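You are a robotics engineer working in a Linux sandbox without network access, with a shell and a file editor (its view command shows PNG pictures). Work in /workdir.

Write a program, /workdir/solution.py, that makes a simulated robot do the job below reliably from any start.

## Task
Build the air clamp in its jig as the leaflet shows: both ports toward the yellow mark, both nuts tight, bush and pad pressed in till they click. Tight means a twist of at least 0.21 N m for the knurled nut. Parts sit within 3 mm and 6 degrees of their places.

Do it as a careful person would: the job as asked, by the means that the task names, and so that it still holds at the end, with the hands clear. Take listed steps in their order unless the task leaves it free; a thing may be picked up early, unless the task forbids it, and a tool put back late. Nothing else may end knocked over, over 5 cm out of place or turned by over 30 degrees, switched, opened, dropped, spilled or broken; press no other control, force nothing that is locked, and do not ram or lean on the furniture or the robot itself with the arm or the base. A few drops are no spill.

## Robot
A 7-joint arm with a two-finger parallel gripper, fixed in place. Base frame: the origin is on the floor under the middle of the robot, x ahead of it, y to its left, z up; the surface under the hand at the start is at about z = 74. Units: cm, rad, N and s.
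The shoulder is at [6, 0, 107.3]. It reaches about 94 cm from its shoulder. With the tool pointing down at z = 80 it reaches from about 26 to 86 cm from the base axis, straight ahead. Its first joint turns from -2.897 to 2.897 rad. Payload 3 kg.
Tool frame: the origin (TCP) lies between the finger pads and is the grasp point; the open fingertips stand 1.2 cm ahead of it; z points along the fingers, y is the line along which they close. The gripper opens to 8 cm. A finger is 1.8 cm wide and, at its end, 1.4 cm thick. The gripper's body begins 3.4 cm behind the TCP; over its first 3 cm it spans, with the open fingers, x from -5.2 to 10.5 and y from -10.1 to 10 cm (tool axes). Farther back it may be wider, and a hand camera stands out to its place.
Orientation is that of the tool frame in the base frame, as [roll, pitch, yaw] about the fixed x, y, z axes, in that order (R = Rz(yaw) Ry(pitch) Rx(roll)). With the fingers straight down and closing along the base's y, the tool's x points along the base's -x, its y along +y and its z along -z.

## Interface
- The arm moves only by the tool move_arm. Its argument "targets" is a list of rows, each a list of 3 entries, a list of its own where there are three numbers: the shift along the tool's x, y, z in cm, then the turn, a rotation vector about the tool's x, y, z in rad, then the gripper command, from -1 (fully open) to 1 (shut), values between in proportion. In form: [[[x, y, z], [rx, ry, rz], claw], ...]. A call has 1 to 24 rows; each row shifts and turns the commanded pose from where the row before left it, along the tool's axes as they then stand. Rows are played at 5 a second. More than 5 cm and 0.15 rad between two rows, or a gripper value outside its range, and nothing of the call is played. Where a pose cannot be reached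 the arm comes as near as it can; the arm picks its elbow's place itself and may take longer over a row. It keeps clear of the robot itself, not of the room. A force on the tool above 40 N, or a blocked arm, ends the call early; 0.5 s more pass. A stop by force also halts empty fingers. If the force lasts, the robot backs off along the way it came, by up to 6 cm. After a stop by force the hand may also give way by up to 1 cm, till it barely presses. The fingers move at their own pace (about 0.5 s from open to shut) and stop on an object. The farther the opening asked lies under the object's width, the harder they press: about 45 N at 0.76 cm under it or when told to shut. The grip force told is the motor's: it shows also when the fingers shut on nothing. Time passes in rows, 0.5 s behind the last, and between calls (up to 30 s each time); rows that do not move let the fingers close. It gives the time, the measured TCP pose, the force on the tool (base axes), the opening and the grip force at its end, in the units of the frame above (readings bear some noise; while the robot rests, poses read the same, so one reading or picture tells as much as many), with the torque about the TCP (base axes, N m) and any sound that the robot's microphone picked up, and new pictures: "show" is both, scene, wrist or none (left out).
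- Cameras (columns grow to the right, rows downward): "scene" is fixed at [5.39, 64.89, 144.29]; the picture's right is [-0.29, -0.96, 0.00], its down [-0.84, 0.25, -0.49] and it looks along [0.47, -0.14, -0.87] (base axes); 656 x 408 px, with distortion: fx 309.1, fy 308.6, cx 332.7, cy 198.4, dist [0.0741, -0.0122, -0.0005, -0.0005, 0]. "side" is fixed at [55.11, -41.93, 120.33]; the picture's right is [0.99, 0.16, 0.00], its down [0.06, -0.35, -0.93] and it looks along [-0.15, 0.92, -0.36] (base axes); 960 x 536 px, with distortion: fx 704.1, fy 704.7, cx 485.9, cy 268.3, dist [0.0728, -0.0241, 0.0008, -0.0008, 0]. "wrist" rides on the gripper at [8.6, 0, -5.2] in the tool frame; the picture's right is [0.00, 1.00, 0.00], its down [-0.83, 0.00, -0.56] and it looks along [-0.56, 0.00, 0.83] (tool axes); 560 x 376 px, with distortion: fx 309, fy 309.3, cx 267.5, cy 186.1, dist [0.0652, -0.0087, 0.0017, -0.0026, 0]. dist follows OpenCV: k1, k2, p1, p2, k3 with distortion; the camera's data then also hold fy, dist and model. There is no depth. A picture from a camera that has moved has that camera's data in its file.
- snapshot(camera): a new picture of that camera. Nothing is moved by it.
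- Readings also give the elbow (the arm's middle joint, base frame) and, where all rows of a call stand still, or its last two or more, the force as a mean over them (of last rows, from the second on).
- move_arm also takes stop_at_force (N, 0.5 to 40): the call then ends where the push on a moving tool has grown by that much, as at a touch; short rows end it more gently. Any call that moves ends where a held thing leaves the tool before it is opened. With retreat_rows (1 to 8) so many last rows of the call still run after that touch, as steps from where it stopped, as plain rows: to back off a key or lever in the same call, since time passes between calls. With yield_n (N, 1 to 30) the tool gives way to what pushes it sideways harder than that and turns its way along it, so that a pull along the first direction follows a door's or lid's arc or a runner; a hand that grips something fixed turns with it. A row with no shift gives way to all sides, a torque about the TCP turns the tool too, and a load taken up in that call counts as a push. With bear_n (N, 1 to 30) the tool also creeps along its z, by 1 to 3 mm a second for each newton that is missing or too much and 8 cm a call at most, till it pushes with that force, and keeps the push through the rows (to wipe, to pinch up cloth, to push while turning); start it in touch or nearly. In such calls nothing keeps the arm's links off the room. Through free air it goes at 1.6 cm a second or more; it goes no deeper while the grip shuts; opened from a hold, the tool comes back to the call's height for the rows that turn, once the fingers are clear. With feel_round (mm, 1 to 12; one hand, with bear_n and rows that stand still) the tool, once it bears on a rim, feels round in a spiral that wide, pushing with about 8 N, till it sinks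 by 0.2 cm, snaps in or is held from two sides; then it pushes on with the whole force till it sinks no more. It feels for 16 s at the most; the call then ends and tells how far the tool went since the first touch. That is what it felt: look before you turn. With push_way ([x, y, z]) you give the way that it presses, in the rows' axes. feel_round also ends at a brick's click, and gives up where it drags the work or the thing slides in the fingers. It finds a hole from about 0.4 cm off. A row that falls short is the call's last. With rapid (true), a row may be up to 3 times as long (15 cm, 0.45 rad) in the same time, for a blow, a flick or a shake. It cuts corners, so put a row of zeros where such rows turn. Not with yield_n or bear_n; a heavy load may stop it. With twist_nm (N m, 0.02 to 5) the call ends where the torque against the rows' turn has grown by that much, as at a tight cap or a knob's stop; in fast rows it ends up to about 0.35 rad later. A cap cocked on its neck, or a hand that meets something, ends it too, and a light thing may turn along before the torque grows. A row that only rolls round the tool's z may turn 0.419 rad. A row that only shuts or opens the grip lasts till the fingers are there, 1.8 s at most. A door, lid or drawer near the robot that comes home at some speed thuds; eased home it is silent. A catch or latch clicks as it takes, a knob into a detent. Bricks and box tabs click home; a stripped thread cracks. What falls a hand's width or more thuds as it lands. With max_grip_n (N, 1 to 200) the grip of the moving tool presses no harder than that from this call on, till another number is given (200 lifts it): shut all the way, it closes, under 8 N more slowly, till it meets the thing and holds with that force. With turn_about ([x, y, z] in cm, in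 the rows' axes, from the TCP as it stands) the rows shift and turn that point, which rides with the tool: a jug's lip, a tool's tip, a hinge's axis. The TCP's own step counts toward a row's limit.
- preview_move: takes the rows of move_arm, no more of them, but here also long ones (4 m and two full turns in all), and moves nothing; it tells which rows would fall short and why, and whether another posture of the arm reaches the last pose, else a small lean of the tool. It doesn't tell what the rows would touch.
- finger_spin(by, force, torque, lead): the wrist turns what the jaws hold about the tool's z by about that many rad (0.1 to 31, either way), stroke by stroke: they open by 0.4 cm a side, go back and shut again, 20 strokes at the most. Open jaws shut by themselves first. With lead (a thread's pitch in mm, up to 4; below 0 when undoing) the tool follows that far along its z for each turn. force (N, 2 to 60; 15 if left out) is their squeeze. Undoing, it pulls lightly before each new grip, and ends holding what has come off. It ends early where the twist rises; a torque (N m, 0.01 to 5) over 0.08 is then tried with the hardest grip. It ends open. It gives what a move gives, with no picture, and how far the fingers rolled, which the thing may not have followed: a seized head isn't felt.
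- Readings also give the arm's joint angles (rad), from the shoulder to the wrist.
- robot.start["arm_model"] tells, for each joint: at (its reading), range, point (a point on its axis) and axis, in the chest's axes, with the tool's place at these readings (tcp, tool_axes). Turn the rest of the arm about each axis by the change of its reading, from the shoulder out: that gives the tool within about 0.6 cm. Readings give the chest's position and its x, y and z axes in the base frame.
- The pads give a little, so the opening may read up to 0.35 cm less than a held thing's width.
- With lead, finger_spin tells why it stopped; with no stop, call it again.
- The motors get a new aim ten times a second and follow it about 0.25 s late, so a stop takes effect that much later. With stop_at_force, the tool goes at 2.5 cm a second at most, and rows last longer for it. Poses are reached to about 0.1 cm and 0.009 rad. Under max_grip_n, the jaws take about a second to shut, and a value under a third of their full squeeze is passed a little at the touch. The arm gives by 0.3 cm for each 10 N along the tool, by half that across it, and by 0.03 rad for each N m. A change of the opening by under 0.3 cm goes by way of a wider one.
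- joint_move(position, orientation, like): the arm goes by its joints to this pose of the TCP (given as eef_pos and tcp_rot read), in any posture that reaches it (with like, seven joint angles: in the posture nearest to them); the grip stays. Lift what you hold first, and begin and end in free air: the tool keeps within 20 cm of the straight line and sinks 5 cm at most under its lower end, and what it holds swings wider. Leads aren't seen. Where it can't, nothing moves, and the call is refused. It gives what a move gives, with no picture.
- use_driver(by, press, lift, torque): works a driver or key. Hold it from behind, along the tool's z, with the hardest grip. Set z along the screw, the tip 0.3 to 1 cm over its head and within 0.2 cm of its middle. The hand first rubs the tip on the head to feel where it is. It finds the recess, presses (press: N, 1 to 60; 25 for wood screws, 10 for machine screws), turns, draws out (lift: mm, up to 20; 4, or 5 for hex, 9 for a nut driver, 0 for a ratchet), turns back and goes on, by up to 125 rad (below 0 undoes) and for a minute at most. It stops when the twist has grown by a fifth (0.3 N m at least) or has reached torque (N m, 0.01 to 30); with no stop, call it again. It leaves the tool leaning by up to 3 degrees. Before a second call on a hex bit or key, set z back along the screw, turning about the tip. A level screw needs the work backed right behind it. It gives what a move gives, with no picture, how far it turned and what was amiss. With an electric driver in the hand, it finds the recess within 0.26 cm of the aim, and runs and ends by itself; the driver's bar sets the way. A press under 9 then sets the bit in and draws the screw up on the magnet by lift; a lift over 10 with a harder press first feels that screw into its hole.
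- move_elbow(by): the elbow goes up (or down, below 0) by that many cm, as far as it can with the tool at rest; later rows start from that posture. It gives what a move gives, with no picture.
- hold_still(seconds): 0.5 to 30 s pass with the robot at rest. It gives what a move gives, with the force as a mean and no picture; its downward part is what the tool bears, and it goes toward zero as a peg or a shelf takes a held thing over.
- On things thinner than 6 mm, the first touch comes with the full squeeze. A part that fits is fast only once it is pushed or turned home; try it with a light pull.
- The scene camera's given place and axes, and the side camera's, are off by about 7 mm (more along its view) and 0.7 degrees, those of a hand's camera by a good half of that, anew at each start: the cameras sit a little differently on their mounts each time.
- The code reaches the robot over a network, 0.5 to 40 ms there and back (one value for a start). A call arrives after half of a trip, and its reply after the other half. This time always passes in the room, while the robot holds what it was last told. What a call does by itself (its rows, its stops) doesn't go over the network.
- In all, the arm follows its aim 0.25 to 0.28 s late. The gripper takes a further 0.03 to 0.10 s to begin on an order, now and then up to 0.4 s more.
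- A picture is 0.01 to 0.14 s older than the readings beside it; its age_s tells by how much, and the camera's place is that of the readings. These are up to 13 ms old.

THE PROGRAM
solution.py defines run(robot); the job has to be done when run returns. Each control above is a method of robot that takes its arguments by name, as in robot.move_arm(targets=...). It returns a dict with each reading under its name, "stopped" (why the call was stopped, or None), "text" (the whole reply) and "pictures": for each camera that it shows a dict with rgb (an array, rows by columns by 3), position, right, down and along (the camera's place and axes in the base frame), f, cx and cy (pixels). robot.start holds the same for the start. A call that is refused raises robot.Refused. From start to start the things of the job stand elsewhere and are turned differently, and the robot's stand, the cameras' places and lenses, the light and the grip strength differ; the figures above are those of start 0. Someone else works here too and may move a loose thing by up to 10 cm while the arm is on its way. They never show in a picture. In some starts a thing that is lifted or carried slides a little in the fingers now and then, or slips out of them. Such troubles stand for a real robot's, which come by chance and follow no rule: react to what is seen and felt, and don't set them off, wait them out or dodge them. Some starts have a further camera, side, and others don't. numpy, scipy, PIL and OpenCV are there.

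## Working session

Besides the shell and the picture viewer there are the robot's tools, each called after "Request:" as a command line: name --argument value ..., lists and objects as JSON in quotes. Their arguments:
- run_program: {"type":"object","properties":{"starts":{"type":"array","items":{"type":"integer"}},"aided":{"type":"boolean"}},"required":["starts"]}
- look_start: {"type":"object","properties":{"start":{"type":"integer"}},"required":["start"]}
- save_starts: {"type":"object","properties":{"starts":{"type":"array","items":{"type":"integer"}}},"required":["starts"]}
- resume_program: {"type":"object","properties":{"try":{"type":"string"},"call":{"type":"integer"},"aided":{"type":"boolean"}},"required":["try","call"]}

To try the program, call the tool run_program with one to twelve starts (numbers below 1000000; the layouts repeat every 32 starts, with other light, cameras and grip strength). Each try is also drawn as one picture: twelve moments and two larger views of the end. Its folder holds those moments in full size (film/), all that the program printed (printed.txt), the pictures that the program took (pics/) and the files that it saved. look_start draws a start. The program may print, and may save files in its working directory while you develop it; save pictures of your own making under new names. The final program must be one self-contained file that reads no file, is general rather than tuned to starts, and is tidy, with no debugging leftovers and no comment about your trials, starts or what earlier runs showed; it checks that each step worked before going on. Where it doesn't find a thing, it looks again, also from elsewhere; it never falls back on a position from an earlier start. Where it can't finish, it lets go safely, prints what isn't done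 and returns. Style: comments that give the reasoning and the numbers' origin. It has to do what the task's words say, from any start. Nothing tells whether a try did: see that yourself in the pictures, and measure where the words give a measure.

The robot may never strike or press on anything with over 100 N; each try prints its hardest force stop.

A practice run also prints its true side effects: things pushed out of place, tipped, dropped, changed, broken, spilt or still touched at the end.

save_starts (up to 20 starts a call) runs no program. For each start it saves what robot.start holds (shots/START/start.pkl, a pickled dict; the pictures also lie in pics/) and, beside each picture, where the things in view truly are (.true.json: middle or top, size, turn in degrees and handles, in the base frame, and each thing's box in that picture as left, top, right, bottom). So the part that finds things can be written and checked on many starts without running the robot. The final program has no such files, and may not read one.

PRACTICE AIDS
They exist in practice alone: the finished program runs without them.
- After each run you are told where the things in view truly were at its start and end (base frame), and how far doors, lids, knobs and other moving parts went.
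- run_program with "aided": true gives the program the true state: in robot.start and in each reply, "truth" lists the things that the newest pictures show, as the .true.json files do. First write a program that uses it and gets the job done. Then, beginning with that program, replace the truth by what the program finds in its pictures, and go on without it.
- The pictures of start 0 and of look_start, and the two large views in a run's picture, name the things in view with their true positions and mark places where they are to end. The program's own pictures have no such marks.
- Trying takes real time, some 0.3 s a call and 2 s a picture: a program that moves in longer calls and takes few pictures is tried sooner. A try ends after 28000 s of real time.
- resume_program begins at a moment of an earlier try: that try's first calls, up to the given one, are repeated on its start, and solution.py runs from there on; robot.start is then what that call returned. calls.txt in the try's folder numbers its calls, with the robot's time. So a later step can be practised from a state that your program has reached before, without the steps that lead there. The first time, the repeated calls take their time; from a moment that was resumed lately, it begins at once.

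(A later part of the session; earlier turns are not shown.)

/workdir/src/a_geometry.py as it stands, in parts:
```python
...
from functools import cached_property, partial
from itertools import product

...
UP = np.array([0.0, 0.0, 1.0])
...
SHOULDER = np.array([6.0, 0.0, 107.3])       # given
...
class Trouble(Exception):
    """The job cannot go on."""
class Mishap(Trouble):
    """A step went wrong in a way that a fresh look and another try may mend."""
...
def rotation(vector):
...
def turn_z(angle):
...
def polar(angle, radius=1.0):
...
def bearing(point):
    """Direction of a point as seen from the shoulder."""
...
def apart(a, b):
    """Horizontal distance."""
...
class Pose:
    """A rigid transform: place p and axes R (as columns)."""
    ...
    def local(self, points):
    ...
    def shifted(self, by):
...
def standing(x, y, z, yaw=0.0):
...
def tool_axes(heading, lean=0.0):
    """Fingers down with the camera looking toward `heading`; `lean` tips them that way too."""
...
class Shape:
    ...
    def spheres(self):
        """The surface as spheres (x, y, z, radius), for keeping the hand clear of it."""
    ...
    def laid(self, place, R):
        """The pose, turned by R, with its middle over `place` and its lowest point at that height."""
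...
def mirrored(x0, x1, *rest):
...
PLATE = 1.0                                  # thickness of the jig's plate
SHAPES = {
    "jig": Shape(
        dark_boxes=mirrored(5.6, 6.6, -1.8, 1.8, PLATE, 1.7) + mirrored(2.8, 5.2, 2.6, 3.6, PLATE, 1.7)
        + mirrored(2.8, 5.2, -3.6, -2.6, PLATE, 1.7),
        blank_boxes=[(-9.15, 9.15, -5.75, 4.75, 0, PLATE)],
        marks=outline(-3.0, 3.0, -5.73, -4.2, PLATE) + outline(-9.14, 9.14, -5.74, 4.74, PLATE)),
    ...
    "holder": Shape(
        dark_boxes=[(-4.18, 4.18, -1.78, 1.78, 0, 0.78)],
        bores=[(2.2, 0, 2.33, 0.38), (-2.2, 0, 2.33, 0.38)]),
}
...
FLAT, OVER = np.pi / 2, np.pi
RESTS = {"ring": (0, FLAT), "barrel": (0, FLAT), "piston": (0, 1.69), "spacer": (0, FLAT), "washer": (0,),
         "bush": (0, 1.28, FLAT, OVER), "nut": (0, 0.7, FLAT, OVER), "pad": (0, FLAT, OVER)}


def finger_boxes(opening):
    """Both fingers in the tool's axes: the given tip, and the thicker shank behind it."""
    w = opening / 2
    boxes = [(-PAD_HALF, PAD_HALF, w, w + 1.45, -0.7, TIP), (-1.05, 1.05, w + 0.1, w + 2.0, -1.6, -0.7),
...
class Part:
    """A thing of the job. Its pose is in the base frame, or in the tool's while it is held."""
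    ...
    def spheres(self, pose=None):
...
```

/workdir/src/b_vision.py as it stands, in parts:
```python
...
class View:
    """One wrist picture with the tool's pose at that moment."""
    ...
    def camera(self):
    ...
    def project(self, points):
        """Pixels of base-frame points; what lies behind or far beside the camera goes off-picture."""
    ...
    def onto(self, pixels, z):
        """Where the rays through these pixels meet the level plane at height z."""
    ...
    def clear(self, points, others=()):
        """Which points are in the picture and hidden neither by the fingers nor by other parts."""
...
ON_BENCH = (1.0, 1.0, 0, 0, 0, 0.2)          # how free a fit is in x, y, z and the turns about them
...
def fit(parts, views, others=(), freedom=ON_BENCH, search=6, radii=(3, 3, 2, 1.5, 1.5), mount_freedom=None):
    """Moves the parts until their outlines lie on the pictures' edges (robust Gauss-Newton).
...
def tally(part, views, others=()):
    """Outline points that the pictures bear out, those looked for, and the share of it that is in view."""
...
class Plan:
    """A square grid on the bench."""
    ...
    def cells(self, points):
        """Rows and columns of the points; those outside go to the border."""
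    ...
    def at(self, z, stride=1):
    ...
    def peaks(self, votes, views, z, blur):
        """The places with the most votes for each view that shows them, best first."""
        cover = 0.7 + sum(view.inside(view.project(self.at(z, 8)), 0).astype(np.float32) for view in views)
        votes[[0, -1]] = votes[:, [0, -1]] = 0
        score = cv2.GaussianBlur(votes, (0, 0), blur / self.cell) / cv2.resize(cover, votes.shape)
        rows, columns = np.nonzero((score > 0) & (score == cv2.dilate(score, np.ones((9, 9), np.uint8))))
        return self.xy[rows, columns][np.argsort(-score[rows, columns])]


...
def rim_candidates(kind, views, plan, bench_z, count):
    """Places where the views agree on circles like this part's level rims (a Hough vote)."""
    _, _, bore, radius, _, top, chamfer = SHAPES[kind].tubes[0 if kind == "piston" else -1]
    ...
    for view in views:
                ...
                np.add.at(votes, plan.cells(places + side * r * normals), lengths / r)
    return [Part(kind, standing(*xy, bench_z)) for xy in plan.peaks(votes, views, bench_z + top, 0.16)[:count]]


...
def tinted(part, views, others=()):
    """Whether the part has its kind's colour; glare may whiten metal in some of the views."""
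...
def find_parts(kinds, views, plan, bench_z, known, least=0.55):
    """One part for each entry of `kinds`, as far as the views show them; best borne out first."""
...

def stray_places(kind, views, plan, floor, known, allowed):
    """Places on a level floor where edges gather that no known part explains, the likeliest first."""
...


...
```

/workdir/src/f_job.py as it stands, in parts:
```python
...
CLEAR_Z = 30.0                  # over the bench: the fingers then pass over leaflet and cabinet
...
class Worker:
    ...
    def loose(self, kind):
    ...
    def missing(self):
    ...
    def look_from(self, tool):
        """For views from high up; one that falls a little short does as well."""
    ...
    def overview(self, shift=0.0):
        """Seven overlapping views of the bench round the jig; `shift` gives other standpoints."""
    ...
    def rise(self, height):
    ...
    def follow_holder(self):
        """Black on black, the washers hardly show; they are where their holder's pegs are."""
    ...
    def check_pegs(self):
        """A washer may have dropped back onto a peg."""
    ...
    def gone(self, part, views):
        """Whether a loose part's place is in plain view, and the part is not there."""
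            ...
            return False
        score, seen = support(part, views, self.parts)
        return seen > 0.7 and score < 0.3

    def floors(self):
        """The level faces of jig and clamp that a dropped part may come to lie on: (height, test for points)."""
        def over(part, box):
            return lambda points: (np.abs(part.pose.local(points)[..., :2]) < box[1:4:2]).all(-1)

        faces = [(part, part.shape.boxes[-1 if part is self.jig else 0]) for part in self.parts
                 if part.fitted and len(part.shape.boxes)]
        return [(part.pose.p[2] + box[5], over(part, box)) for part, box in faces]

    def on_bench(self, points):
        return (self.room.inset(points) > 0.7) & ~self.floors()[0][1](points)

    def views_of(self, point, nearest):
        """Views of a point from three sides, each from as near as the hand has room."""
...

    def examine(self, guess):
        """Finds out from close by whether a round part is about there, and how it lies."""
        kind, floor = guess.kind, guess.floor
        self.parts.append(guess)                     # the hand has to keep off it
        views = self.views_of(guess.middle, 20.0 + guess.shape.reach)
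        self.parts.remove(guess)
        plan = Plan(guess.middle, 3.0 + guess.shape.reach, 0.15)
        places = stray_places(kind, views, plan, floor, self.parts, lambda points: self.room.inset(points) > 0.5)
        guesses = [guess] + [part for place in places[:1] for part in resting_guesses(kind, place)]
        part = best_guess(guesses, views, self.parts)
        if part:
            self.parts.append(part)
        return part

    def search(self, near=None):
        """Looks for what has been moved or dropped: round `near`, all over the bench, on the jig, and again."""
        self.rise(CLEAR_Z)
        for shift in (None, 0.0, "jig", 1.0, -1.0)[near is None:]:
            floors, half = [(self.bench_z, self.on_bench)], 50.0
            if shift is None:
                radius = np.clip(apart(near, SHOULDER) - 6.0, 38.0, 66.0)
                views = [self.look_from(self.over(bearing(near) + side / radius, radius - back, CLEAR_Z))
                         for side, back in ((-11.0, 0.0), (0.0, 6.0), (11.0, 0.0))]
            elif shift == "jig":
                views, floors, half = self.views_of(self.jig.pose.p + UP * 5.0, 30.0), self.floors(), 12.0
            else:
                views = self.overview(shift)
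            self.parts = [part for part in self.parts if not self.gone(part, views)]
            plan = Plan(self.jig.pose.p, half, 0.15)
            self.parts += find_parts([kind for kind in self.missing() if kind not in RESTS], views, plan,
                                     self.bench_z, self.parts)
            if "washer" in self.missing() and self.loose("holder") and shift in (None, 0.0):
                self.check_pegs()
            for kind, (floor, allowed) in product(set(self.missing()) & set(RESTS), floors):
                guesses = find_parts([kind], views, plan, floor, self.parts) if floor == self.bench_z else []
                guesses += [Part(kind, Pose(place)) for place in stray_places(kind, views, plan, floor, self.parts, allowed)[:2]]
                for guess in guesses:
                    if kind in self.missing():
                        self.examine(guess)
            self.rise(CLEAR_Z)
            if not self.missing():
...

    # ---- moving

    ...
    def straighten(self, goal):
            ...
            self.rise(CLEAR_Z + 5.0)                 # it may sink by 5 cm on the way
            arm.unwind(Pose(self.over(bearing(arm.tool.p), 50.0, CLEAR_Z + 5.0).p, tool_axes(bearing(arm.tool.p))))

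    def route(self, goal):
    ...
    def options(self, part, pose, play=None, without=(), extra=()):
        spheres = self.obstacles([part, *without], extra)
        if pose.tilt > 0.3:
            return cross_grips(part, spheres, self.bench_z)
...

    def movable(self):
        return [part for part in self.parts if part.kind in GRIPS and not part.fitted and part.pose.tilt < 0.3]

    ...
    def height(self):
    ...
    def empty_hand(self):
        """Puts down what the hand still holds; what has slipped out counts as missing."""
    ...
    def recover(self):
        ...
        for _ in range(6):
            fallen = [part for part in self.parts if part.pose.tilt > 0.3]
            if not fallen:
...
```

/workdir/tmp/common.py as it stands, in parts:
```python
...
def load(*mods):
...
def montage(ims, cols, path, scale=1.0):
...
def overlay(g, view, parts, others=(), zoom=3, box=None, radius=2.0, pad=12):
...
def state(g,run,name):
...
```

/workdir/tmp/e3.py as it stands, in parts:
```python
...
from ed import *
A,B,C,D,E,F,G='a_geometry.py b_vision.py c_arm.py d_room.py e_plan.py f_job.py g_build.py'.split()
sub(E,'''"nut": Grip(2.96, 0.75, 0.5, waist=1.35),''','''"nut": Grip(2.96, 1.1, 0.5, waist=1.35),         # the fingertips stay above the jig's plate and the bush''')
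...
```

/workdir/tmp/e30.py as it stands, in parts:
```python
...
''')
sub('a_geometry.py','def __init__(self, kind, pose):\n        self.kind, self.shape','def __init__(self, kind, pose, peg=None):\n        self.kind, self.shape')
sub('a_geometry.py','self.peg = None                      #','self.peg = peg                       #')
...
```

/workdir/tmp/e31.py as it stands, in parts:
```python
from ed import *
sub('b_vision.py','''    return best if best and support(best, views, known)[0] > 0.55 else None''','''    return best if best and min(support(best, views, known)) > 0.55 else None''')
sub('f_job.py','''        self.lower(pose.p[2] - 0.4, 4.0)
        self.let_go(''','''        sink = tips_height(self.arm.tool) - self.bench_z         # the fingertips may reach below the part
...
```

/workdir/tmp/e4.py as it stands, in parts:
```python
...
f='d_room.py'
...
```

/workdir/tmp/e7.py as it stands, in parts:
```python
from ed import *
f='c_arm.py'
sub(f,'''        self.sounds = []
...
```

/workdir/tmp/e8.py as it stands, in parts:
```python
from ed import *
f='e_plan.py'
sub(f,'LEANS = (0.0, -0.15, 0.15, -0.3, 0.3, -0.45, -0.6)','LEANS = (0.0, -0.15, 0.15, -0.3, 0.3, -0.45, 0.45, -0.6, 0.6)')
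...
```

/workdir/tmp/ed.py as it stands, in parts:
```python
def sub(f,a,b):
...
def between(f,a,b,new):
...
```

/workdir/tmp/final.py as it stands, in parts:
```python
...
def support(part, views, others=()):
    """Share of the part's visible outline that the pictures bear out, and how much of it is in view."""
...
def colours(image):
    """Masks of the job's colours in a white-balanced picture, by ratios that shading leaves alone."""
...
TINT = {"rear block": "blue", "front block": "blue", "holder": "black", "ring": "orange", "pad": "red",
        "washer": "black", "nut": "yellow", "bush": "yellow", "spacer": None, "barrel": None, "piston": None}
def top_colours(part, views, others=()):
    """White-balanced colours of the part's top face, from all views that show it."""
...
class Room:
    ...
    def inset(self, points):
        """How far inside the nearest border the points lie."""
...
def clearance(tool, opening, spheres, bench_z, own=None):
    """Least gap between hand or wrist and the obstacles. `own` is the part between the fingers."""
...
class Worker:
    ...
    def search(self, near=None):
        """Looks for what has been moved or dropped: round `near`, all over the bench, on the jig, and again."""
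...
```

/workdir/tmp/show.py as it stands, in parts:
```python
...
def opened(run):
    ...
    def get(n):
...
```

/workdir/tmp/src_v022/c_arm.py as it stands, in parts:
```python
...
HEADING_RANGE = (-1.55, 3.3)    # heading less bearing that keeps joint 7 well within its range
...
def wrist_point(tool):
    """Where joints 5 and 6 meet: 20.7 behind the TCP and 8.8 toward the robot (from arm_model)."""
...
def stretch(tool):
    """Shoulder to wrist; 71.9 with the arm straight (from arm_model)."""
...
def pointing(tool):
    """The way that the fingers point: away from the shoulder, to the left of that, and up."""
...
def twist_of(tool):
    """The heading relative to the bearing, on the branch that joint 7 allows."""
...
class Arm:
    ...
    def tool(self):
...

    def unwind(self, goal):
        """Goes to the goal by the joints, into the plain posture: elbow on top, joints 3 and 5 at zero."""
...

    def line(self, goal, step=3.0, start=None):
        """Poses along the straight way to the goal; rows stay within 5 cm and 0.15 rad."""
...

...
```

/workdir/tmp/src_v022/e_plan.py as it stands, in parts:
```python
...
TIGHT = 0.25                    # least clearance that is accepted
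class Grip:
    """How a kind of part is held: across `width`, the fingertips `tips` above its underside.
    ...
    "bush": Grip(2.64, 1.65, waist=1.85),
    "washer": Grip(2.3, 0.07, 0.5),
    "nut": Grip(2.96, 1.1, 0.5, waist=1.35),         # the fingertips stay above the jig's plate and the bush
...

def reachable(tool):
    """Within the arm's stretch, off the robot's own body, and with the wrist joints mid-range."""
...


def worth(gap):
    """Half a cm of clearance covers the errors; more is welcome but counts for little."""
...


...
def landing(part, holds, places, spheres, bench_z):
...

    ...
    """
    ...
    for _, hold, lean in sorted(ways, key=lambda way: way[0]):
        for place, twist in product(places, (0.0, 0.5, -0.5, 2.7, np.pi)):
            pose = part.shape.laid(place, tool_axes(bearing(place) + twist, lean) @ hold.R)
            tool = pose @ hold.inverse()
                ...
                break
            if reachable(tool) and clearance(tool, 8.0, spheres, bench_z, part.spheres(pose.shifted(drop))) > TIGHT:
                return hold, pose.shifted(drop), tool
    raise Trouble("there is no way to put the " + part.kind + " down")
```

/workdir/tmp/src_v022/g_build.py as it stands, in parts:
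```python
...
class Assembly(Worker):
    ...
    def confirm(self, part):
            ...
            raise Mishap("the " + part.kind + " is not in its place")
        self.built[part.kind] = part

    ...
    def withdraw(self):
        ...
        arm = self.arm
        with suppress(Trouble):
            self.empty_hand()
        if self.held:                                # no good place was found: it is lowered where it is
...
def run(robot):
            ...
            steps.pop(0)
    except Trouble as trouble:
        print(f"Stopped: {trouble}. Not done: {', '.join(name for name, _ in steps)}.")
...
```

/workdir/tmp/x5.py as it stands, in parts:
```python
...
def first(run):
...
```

```bash
cd /workdir/tmp && cat > t33.py <<'E'
from show import *
import re, collections
res=collections.defaultdict(list)
for d in sorted(glob.glob('/workdir/runs/022*')+glob.glob('/workdir/runs/026*')):
    run=d.split('/')[-1]; D,get=opened(run)
    L=open(d+'/log.txt').read().split('\n'); step=None
    for i,l in enumerate(L):
        if l.startswith('> attempt'): step=l[10:].split(' @')[0]
        if l.startswith('> confirm'):
            kind=l[10:].strip(); ns=[]
            for m in L[i+1:]:
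                if m.startswith(('>','<','!!','cpu')): break
                x=re.search(r'fit v(\d+)/',m)
                if x: ns.append(int(x.group(1)))
            vs=[get(n) for n in ns]; part=[f for f in vs[-1][1] if f.kind==kind and not f.held][-1]; others=vs[-1][2]
            views=[v[0] for v in vs]
            for v in views: v.carried=[]
            spots=top_colours(part,views,others)
            sh=colours(spots)[TINT[kind]].mean() if TINT[kind] and len(spots) else -1
            res[step].append('%d:%.2f/%.2f t%.1f'%(len(ns),*support(part,views,others),sh))
for k,v in res.items(): print('%-13s'%k,' | '.join(v))
E
python3 t33.py
```

```text
rear block    1:0.79/0.93 t0.9 | 1:0.81/0.93 t0.9 | 1:0.79/0.93 t0.9 | 1:0.81/0.93 t0.9 | 1:0.79/0.93 t0.9 | 1:0.78/0.93 t0.9 | 1:0.78/0.93 t0.9 | 1:0.77/0.93 t0.9 | 1:0.80/0.93 t0.9 | 1:0.80/0.93 t0.9 | 1:0.78/0.93 t0.9 | 1:0.83/0.92 t0.9
first ring    1:0.84/0.84 t1.0 | 1:0.95/0.84 t1.0 | 1:0.94/0.88 t1.0 | 1:0.92/0.83 t1.0 | 1:0.93/0.75 t1.0 | 3:0.44/0.90 t0.2 | 1:0.87/0.84 t1.0 | 1:0.89/0.89 t1.0 | 1:0.80/0.86 t1.0 | 1:0.86/0.83 t1.0 | 1:0.89/0.87 t1.0 | 1:0.93/0.75 t1.0
barrel        1:0.87/0.88 t-1.0 | 1:0.83/0.88 t-1.0 | 1:0.87/0.87 t-1.0 | 1:0.90/0.87 t-1.0 | 1:0.87/0.88 t-1.0 | 1:0.89/0.88 t-1.0 | 1:0.84/0.87 t-1.0 | 1:0.75/0.81 t-1.0 | 1:0.87/0.87 t-1.0 | 1:0.83/1.00 t-1.0 | 1:0.92/0.88 t-1.0
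piston        1:0.66/0.47 t-1.0 | 1:0.87/0.48 t-1.0 | 1:0.78/0.49 t-1.0 | 1:0.90/0.49 t-1.0 | 1:0.73/0.51 t-1.0 | 1:0.77/0.47 t-1.0 | 1:0.79/0.53 t-1.0 | 1:0.65/0.45 t-1.0 | 1:0.71/0.49 t-1.0 | 1:0.74/0.49 t-1.0 | 1:0.83/0.43 t-1.0
spacer        2:0.64/0.42 t-1.0 | 2:0.89/0.41 t-1.0 | 2:0.73/0.42 t-1.0 | 2:0.80/0.42 t-1.0 | 2:0.84/0.42 t-1.0 | 2:0.83/0.45 t-1.0 | 2:0.78/0.42 t-1.0 | 2:0.81/0.42 t-1.0 | 2:0.65/0.42 t-1.0 | 2:0.82/0.42 t-1.0 | 2:0.79/0.42 t-1.0
second ring   2:0.69/0.58 t0.9 | 2:0.87/0.57 t1.0 | 2:0.77/0.57 t0.9 | 2:0.86/0.58 t1.0 | 2:0.79/0.58 t1.0 | 2:0.85/0.52 t0.9 | 2:0.77/0.57 t0.8 | 2:0.86/0.58 t1.0 | 2:0.82/0.57 t0.9 | 2:0.80/0.56 t0.8 | 2:0.79/0.58 t0.9
front block   1:1.00/0.69 t1.0 | 1:0.99/0.72 t1.0 | 1:0.97/0.79 t1.0 | 1:0.97/0.73 t1.0 | 1:1.00/0.82 t1.0 | 1:0.99/0.81 t1.0 | 1:1.00/0.79 t1.0 | 1:0.90/0.81 t1.0 | 1:0.90/0.80 t1.0 | 1:1.00/0.71 t1.0 | 1:1.00/0.72 t1.0
bush          1:0.97/0.35 t1.0 | 1:0.97/0.35 t1.0 | 1:0.97/0.36 t1.0 | 1:0.94/0.35 t1.0 | 1:1.00/0.35 t1.0 | 1:0.97/0.35 t1.0 | 1:0.97/0.35 t1.0 | 1:0.89/0.37 t1.0 | 1:0.94/0.35 t1.0 | 1:0.97/0.35 t1.0 | 1:1.00/0.35 t1.0
first washer  1:0.90/0.44 t1.0 | 1:0.83/0.46 t1.0 | 1:0.93/0.49 t1.0 | 1:0.84/0.47 t1.0 | 1:0.84/0.47 t1.0 | 1:0.88/0.44 t1.0 | 1:0.92/0.40 t1.0 | 1:0.86/0.47 t1.0 | 1:0.92/0.40 t1.0 | 1:0.90/0.43 t1.0 | 1:0.91/0.48 t1.0
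second washer 1:0.71/0.46 t1.0 | 1:0.89/0.42 t1.0 | 1:0.77/0.48 t1.0 | 1:0.86/0.48 t1.0 | 1:0.87/0.42 t1.0 | 1:0.85/0.44 t1.0 | 1:0.82/0.44 t1.0 | 1:0.81/0.41 t1.0 | 1:0.82/0.41 t1.0 | 1:0.86/0.40 t1.0 | 1:0.93/0.45 t1.0
first nut     1:0.93/1.00 t1.0 | 1:0.92/1.00 t1.0 | 1:0.86/1.00 t1.0 | 1:0.87/1.00 t1.0 | 1:0.90/1.00 t1.0 | 1:0.89/1.00 t1.0 | 1:0.89/1.00 t1.0 | 1:0.94/1.00 t1.0 | 1:0.91/1.00 t1.0 | 1:0.94/1.00 t1.0 | 1:0.86/1.00 t1.0
second nut    1:0.85/1.00 t1.0 | 1:0.87/1.00 t1.0 | 1:0.88/1.00 t1.0 | 1:0.84/1.00 t1.0 | 1:0.89/1.00 t1.0 | 1:0.86/1.00 t1.0 | 1:0.92/1.00 t1.0 | 1:0.94/1.00 t1.0 | 1:0.90/1.00 t1.0 | 1:0.83/1.00 t1.0 | 1:0.89/1.00 t1.0
pad           1:0.87/1.00 t1.0 | 1:0.93/1.00 t1.0 | 1:0.97/1.00 t1.0 | 1:0.97/1.00 t1.0 | 1:0.84/1.00 t1.0 | 1:0.87/1.00 t1.0 | 1:0.91/1.00 t1.0 | 1:0.84/1.00 t1.0 | 1:0.85/1.00 t1.0 | 1:0.93/1.00 t1.0 | 1:0.94/1.00 t1.0
```

```bash
cd /workdir && tail -62 runs/026_start65/log.txt | cut -c1-230 | head -36
```

```text
   #123 t324 move_arm 9  -> -22.82 3.90 94.07  F[-1.  1. -1.]  op 4.60  aim[-0.04  0.09 -0.05]
   elbow [36.39, -1.64, 120.13] -> [36.39, -1.64, 120.13] [-0.321, 1.093, 1.285, 2.152, -2.855, 0.674, -1.258] -> [-0.321, 1.091, 1.285, 2.15, -2.852, 0.672, -1.26]
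   #124 t325 move_elbow 0 {'by': 20.0} -> -22.83 3.92 94.07  F[ 1. -1. -1.] h-1.40 Mz0.01 op 4.60 out of reach, approached as far as the arm can: row 1 aim[-0.03  0.07 -0.05]
   #125 t326 move_arm 11 {'show': 'wrist'} -> -22.81 3.85 93.37  F[-0. -1. -1.]  op 4.60 out of reach, approached as far as the arm can: row 1 (row 1: joint 5 at its end (1 is at the shoulder); short by 0.8 cm and 0.0 rad) aim[ -0
!! set_down stopped on the way: out of reach
!! empty_hand stopped on the way: out of reach
!! recover stopped on the way: out of reach
> recover 
> empty_hand 
   #126 t327 move_arm 3  -> -22.80 3.86 93.36  F[ 0.  0. -1.]  op 4.60  aim[-0.01 -0.01  0.01]
> set_down 
   #127 t329 move_arm 7  -> -22.66 3.86 108.84  F[-0. -0. -1.]  op 4.60  aim[-0.15 -0.01  0.18]
Traceback (most recent call last):
  File "solution.py", line 2126, in run
    _run(_Robot(robot))
    ~~~~^^^^^^^^^^^^^^^
  File "solution.py", line 1993, in run
    job.attempt(*steps[0])
    ~~~~~~~~~~~^^^^^^^^^^^
  File "solution.py", line 2045, in w
    r = f(self, *a, **k)
  File "solution.py", line 1969, in attempt
    self.recover()
    ~~~~~~~~~~~~^^
  File "solution.py", line 2045, in w
    r = f(self, *a, **k)
  File "solution.py", line 1690, in recover
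    self.empty_hand()
    ~~~~~~~~~~~~~~~^^
  File "solution.py", line 2045, in w
    r = f(self, *a, **k)
  File "solution.py", line 1681, in empty_hand
    self.set_down(pose, tool)
    ~~~~~~~~~~~~~^^^^^^^^^^^^
  File "solution.py", line 2045, in w
    r = f(self, *a, **k)
```

```bash
cd /workdir && python3 - <<'E'
import glob,pickle,re,numpy as np
np.set_printoptions(precision=2,suppress=True,linewidth=200)
for d in sorted(glob.glob('runs/022*')+glob.glob('runs/026*')):
    D=pickle.load(open(d+'/log.pkl','rb')); L=open(d+'/log.txt').read().split('\n')
    i=[k for k,l in enumerate(L) if l.startswith('> attempt first ring')][0]
    i=[k for k in range(i,len(L)) if L[k].startswith('> line_up')][0]
    ns=[]
    for l in L[i:]:
        if l.startswith('> confirm'): break
        m=re.search(r'fit v(\d+)/1 ring',l)
        if m and int(m.group(1)) not in ns: ns.append(int(m.group(1)))
    print(d[-11:],*[np.array(D['views'][n]['reading']['joint angles']) for n in ns])
E
cat runs/026_start65/calls.txt | sed -n 40,44p; ls runs/026_start65 runs/026_start65/film
```

```text
022_start35 [ 0.04  0.66  0.66  2.07 -2.81  0.33 -0.73] [ 0.04  0.72  0.65  2.06 -2.85  0.38 -0.72]
022_start47 [-0.05  0.82  0.69  1.86 -2.68  0.23 -1.02] [-0.06  0.89  0.7   1.84 -2.74  0.27 -1.01]
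022_start51 [-0.07  0.83  0.72  1.87 -2.68  0.24 -1.03] [-0.08  0.9   0.72  1.85 -2.74  0.28 -1.02]
022_start53 [ 0.01  0.94  0.59  1.59 -2.57  0.08 -1.17] [-0.04  1.03  0.66  1.58 -2.57  0.13 -1.26]
026_start64 [ 0.14  0.62  0.56  2.06 -2.86  0.31 -0.61] [ 0.1   0.7   0.6   2.06 -2.86  0.37 -0.67] [ 0.04  0.66  0.66  2.07 -2.79  0.33 -0.75] [ 0.04  0.72  0.66  2.07 -2.83  0.38 -0.74]
026_start65 [-0.43  0.93  0.93  2.03 -2.7   0.3  -1.28]
026_start66 [-0.02  0.8   0.67  1.86 -2.71  0.23 -0.96] [-0.07  0.9   0.71  1.85 -2.73  0.29 -1.03]
026_start68 [-0.26  0.81  0.85  2.06 -2.75  0.33 -1.03] [-0.26  0.88  0.84  2.05 -2.81  0.37 -1.02]
026_start69 [-0.52  0.98  0.93  1.97 -2.66  0.21 -1.41] [-0.55  1.1   0.94  1.94 -2.68  0.25 -1.49] [-0.55  1.02  0.95  1.96 -2.62  0.22 -1.49] [-0.54  1.09  0.94  1.94 -2.68  0.25 -1.48]
026_start70 [ 0.06  0.67  0.72  2.12 -2.67  0.43 -0.84] [ 0.07  0.74  0.7   2.1  -2.72  0.47 -0.83]
026_start71 [-0.23  0.79  0.82  2.06 -2.77  0.31 -0.99] [-0.26  0.88  0.84  2.05 -2.79  0.36 -1.05]
026_start72 [ 0.04  0.66  0.66  2.07 -2.8   0.34 -0.74] [ 0.04  0.72  0.65  2.06 -2.83  0.38 -0.74] [ 0.01  0.66  0.68  2.08 -2.79  0.34 -0.77] [ 0.02  0.74  0.67  2.06 -2.83  0.39 -0.76]
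40 117.3 s move_elbow
41 119.8 s move_arm
42 122.2 s move_arm
43 123.3 s move_arm
44 127.2 s move_arm
runs/026_start65:
calls.txt
film
film.png
log.pkl
log.txt
pics
printed.txt
solution.py

runs/026_start65/film:
00_0s.png
01_19s.png
02_39s.png
03_66s.png
04_84s.png
05_104s.png
06_131s.png
07_157s.png
08_190s.png
09_229s.png
10_277s.png
11_329s.png
```

```bash
cd /workdir/tmp && cp -r ../src src_v026 && cat > e32.py <<'E'
from ed import *
# ---- confirm
between('g_build.py','''            score, seen = support(part, views, self.parts)
            if score > 0.45''','''        self.built[part.kind] = part''','''            score, seen = support(part, views, self.parts)
            score *= not TINT[part.kind] or tinted(part, views, self.parts)      # the seat has round edges too
            if score > 0.6 and seen > 0.25:
                break
        if score < 0.5:
            self.parts.remove(part)
            raise Mishap("the " + part.kind + " is not in its place")
''')
# ---- reach, landing
between('e_plan.py','def reachable(tool):','def worth','''def reachable(tool, sideways=0.47):
    """Within the arm's stretch, off the robot's own body, and with the wrist joints mid-range."""
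    outward, aside, _ = pointing(tool)
    spare = 0.3 * (outward > 0.6)                    # pointing far out, joint 5 takes over part of the turn
    return (stretch(tool) < 71.0 and apart(wrist_point(tool), SHOULDER) > 22.0 and abs(aside) < sideways
            and HEADING_RANGE[0] <= twist_of(tool) <= HEADING_RANGE[1] + spare)


''')
sub('e_plan.py','''        for place, twist in product(places, (0.0, 0.5, -0.5, 2.7, np.pi)):
''','''        # Not a twist of half a turn: a hand that lies low and points straight out brings joint 5 to its end.
        for twist, place in product((0.0, 0.5, -0.5, 1.0, -1.0, 1.6, 2.2, 2.7), places):
''')
sub('e_plan.py','''            if reachable(tool) and clearance(tool, 8.0, spheres, bench_z, part.spheres(pose.shifted(drop))) > TIGHT:
''','''            own = part.spheres(pose.shifted(drop))
            if reachable(tool, 1.0) and clearance(tool, 8.0, spheres, bench_z, own) > TIGHT:
''')
between('c_arm.py','    def unwind(self, goal):','    def line(self','''    def unwind(self, height):
        """Goes by the joints into the plain posture: fingers down, elbow on top, joints 3 and 5 at zero."""
        direction = float(bearing(self.tool.p))
        for radius in (50.0, 58.0, 43.0):            # it may find no way to one of these
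            with suppress(self.robot.Refused):
                self.reading = self.robot.joint_move(
                    position=(SHOULDER * (1, 1, 0) + polar(direction, radius) + UP * height).tolist(),
                    orientation=Rotation.from_matrix(tool_axes(direction)).as_euler("xyz").tolist(),
                    like=[direction, 0.0, 0.0, 2.2, 0.0, 1.2, 0.0])
                break
        self.aim, self.stuck = self.tool, False

''')
sub('f_job.py','''            arm.unwind(Pose(self.over(bearing(arm.tool.p), 50.0, CLEAR_Z + 5.0).p, tool_axes(bearing(arm.tool.p))))
''','''            arm.unwind(self.bench_z + CLEAR_Z + 5.0)
''')
sub('g_build.py','    except Trouble as trouble:','    except (Trouble, robot.Refused) as trouble:')
sub('g_build.py','''        with suppress(Trouble):
            self.empty_hand()''','''        with suppress(Trouble, self.robot.Refused):
            self.empty_hand()''')

# ---- dropped parts in any pose, on any level face
sub('a_geometry.py','''        dark_boxes=[(-4.18, 4.18, -1.78, 1.78, 0, 0.78)],
''','''        dark_boxes=[(-4.18, 4.18, -1.78, 1.78, 0, 0.78)], blank_boxes=mirrored(1.75, 2.65, -0.45, 0.45, 0.78, 2.3),
''')
sub('a_geometry.py','''         "bush": (0, 1.28, FLAT, OVER), "nut": (0, 0.7, FLAT, OVER), "pad": (0, FLAT, OVER)}
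''','''         "bush": (0, 1.28, FLAT, OVER), "nut": (0, 0.7, FLAT, OVER), "pad": (0, FLAT, OVER)}
ASKEW = 0.15                                 # from this tilt on a part counts as fallen
# The level faces that a dropped part may land on: half length, half width, height.
FACES = {"jig": (9.15, 5.25, PLATE), "rear block": (5.5, 2.5, 1.97), "front block": (5.5, 2.5, 2.58),
         "barrel": (2.9, 2.9, 8.0), "holder": (4.2, 1.8, 0.78)}
''')
sub('b_vision.py','''        """The places with the most votes for each view that shows them, best first."""''','''        """The places with the most votes for each view that shows them, best first: (votes, x, y)."""''')
sub('b_vision.py','''        return self.xy[rows, columns][np.argsort(-score[rows, columns])]''','''        return sorted(zip(score[rows, columns], *self.xy[rows, columns].T), reverse=True)''')
sub('b_vision.py','''    return [Part(kind, standing(*xy, bench_z)) for xy in plan.peaks(votes, views, bench_z + top, 0.16)[:count]]''','''    return [Part(kind, standing(x, y, bench_z)) for _, x, y in plan.peaks(votes, views, bench_z + top, 0.16)[:count]]''')
between('b_vision.py','def stray_places(',None,'''def stray_places(kind, views, plan, floors, known):
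    """Places on the level floors where edges gather that no known part explains, the likeliest first."""
    shape, found = SHAPES[kind], []
    for floor, allowed in floors:
        z = floor + min(shape.high[0], shape.high[2])            # about the height of its outline, however it lies
        votes = np.zeros((plan.size, plan.size), np.float32)
        for view in views:
            pixels, _, weights = view.edge_pixels
            if TINT[kind]:
                tint = cv2.dilate(colours(view.image)[TINT[kind]].astype(np.uint8), np.ones((5, 5), np.uint8))
                weights = weights * tint[pixels[:, 1].astype(int), pixels[:, 0].astype(int)]
            points = view.onto(pixels, z)
            stray = view.clear(view.onto(pixels, floor + 0.15), known) & allowed(points)
            lengths = weights * np.linalg.norm(points - view.camera.p, axis=1)
            np.add.at(votes, plan.cells(points[stray]), lengths[stray])
        found += [(*peak, floor) for peak in plan.peaks(votes, views, z, 0.5 * shape.reach)[:9]]
    return [np.array(peak[1:]) for peak in sorted(found, reverse=True)]


def resting(kind, place, tilt, azimuth):
    return Part(kind, SHAPES[kind].laid(place, turn_z(azimuth) @ rotation([0.0, tilt, 0.0])))


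def tilted_guesses(kind, places, tilts):
    """The part at each place and tilt; turned in steps that move its ends by about 8 mm."""
    count = int(8 * SHAPES[kind].reach)
    return [resting(kind, place, tilt, 2 * np.pi * k / count)
            for place in places for tilt in tilts for k in range(1 if tilt in (0, OVER) else count)]


def best_guess(guesses, views, known, freedom):
    """Fits the guesses; returns the best and the share of its outline that the close views bear out.

    Points borne out count for it and the others against it: by their share alone, a guess that
    leaves out a bore which is plain to see would do as well as the right one.
    """
    def merit(part):
        hits, count, _ = tally(part, views, known)
        return 2 * hits - count

    for part in guesses:
        fit([part], views, known, (2, 2, 0, 0, 0, 0.3), search=int(6 + 3 * part.shape.reach), radii=(4, 3))
    guesses = sorted(guesses, key=merit)[-8:]
    for part in guesses * 2:
        fit([part], views, known, freedom, search=3)
    best = max((part for part in guesses if tinted(part, views, known)), key=merit, default=None)
    score, seen = support(best, views, known) if best else (0.0, 0.0)
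    return best, score * (seen > 0.55)


def recognise(guess, places, views, known):
    """The round part near a guess or at one of the places: at rest on its floor, or else propped on something."""
    kind = guess.kind
    part, score = best_guess([guess] + tilted_guesses(kind, places, RESTS[kind]), views, known, ON_BENCH)
    if score < 0.8:
        tilts = np.arange(0.5, max(*RESTS[kind], FLAT), 0.55)
        guesses = tilted_guesses(kind, places, tilts) + ([Part(kind, part.pose)] if part else [])
        propped, better = best_guess(guesses, views, known, (0.5, 0.5, 0.5, 0.3, 0.3, 0.3))
        if better > max(score + 0.1, 0.65):          # with more freedom it has to fit plainly better
            return propped
    return part if score > 0.55 else None
''')
between('f_job.py','    def floors(self):','    def views_of(','''    def floors(self):
        """The bench and the other level faces that a dropped part may lie on: (height, test for points)."""
        def over(part):
            return lambda points: (np.abs(part.pose.local(points)[..., :2]) < FACES[part.kind][:2]).all(-1)

        return [(self.bench_z, lambda points: self.room.inset(points) > 0.6)] + [
            (part.pose.p[2] + FACES[part.kind][2], over(part))
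            for part in self.parts if part.kind in FACES and part.pose.tilt < ASKEW]

''')
between('f_job.py','    def examine(self, guess):','    # ---- moving','''    def examine(self, guess):
        """Finds out from close by whether a round part is about there, and how it lies."""
        self.parts.append(guess)                     # the hand has to keep off it
        views = self.views_of(guess.middle, 20.0 + guess.shape.reach)
        self.parts.remove(guess)
        plan = Plan(guess.middle, 3.0 + guess.shape.reach, 0.15)
        part = recognise(guess, stray_places(guess.kind, views, plan, self.floors(), self.parts)[:2], views, self.parts)
        if part:
            self.parts.append(part)
        return part

    def search(self, near=None):
        """Looks for what has been moved or dropped: round `near`, all over the bench, on the jig, and again."""
        plan, tried = Plan(self.jig.pose.p, 50.0, 0.15), []
        self.rise(CLEAR_Z)
        for shift in (None, 0.0, "jig", 1.0, -1.0)[near is None:]:
            if shift is None:
                radius = np.clip(apart(near, SHOULDER) - 6.0, 38.0, 66.0)
                views = [self.look_from(self.over(bearing(near) + side / radius, radius - back, CLEAR_Z))
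                         for side, back in ((-11.0, 0.0), (0.0, 6.0), (11.0, 0.0))]
            else:
                views = self.views_of(self.jig.pose.p + UP * 5.0, 30.0) if shift == "jig" else self.overview(shift)
            self.parts = [part for part in self.parts if not self.gone(part, views)]
            self.parts += find_parts([kind for kind in self.missing() if kind not in RESTS], views, plan,
                                     self.bench_z, self.parts)
            if "washer" in self.missing() and self.loose("holder") and shift in (None, 0.0):
                self.check_pegs()
            for kind in set(self.missing()) & set(RESTS):
                guesses = find_parts([kind], views, plan, self.bench_z, self.parts)
                guesses += [Part(kind, Pose(place)) for place in stray_places(kind, views, plan, self.floors(), self.parts)]
                fresh = (guess for guess in guesses if kind in self.missing()
                         and all(apart(guess.pose.p, place) > 1.5 for other, place in tried if other == kind))
                for guess in islice(fresh, 3):
                    tried.append((kind, guess.pose.p))
                    self.examine(guess)
            self.rise(CLEAR_Z)
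            if not self.missing():
                return self.follow_holder()
        raise Trouble("not found: " + ", ".join(self.missing()))

''')
sub('a_geometry.py','from itertools import product','from itertools import islice, product')
sub('f_job.py','        if pose.tilt > 0.3:','        if pose.tilt > ASKEW:')
sub('f_job.py','not part.fitted and part.pose.tilt < 0.3]','not part.fitted and part.pose.tilt < ASKEW]')
sub('f_job.py','if part.pose.tilt > 0.3]','if part.pose.tilt > ASKEW]')
sub('e_plan.py','"washer": Grip(2.3, 0.07, 0.5),','"washer": Grip(2.3, 0.07, 0.5, waist=0.2),')
E
python3 e32.py && cat > t34.py <<'E'
"""recognise() on recorded examine views"""
from common import *
g=load('a','b','c','d','e','f','g'); globals().update(g)
import re
def job_at(run,n):
    D=pickle.load(open(glob.glob(f'/workdir/runs/{run}*/log.pkl')[0],'rb'))
    j=state(g,run,D['states'][0][0]); j.arm.mount.pose=Pose(*D['mount'])
    j.parts=[]
    for k,h,p,R in D['views'][n]['parts']:
        q=Part(k,Pose(p,R)); q.held=h; q.fitted=k=='jig' or (apart(p,D['jig'][0])<5 and p[2]>74.5); j.parts.append(q)
    j.jig=j.parts[0]
    return D,j
def test(run,ns,kind,drop_last=True,at=None):
    D,j=job_at(run,ns[-1])
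    views=[View(D['views'][n]['reading'],j.arm.mount) for n in ns]
    guess=j.parts.pop() if drop_last else None
    if guess is not None and guess.kind!=kind: j.parts.append(guess); guess=None
    if guess is None: guess=Part(kind,Pose(at))
    t=time.time()
    plan=Plan(guess.middle,3.0+guess.shape.reach,0.15)
    places=stray_places(kind,views,plan,j.floors(),j.parts)[:2]
    part=recognise(guess,places,views,j.parts)
    s='%s %s places %s -> '%(run,ns,np.round(places,1).tolist())
    if part:
        s+='middle %s tilt %.2f floor %.2f sup %.2f/%.2f'%(part.middle,part.pose.tilt,part.floor,*support(part,views,j.parts))
        j.parts.append(part); o=j.options(part,part.pose); s+=' options %d'%len(o)
    print(s,'%.1fs'%(time.time()-t))
    return j,part,views
if __name__=='__main__':
    ims=[]
    for a in (('024_start48',(19,20,21),'washer',False,(58.8,48.4,74.8)),('024_start52',(22,23,24),'washer'),('024_start58',(22,23,24),'washer'),('024_start44',(38,39,40),'washer'),('024_start44',(22,23,24),'washer'),('026_start65',(23,24,25),'ring'),('024_start52',(25,26,27),'washer'),('026_start65',(32,33,34),'barrel')):
        if a[0]=='026_start65' and a[2]=='ring':
            D,j=job_at(a[0],25); r=[p for p in j.parts if p.kind=='ring' and p.pose.p[2]>75][0]; j.parts.remove(r); j.parts.append(r)
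            job_at0=job_at; job_at=lambda *x:(D,j); j,part,views=test(*a); job_at=job_at0
        else: j,part,views=test(*a)
        if part:
            for v in views:
                c=v.project(part.middle); r=40 if part.kind!='barrel' else 90; c=np.clip(c,r,(560-r,376-r))
                v.image=v.image**0.6
                ims.append(overlay(g,v,[part],j.parts,zoom=140/r,box=tuple(np.r_[c-r,c+r].astype(int))))
    montage(ims,6,'o.png')
E
python3 t34.py
```

```text
024_start48 (19, 20, 21) places [[59.3, 48.0, 74.8], [60.3, 43.8, 74.8]] -> middle [58.75 48.44 74.99] tilt 0.00 floor 74.79 sup 0.72/0.73 options 7 5.9s
024_start52 (22, 23, 24) places [[58.2, 39.2, 75.0], [58.7, 41.9, 74.0]] -> middle [58.32 41.5  74.71] tilt 0.55 floor 73.94 sup 0.78/0.97 options 0 3.9s
024_start58 (22, 23, 24) places [[51.9, 56.1, 74.0], [50.9, 55.4, 74.8]] -> middle [51.45 55.74 74.87] tilt 0.67 floor 74.00 sup 0.88/0.98 options 0 3.6s
024_start44 (38, 39, 40) places [[53.6, 50.4, 75.0], [56.6, 52.9, 74.0]] -> middle [56.66 53.52 74.66] tilt 0.45 floor 73.98 sup 0.79/1.00 options 0 3.6s
024_start44 (22, 23, 24) places [[64.2, 60.3, 74.0], [63.8, 56.0, 74.8]] -> middle [64.19 60.36 74.2 ] tilt 0.00 floor 74.00 sup 0.92/1.00 options 3 1.4s
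026_start65 (23, 24, 25) places [[54.9, 36.7, 77.0]] -> middle [55.45 36.33 78.06] tilt 0.39 floor 77.12 sup 0.94/0.97 options 0 6.9s
024_start52 (25, 26, 27) places [[40.5, 33.0, 74.0]] ->  2.7s
026_start65 (32, 33, 34) places [[44.8, 52.9, 74.0], [54.1, 44.6, 74.0]] -> middle [46.84 53.62 76.35] tilt 1.57 floor 74.02 sup 0.86/1.00 options 7 10.0s
```

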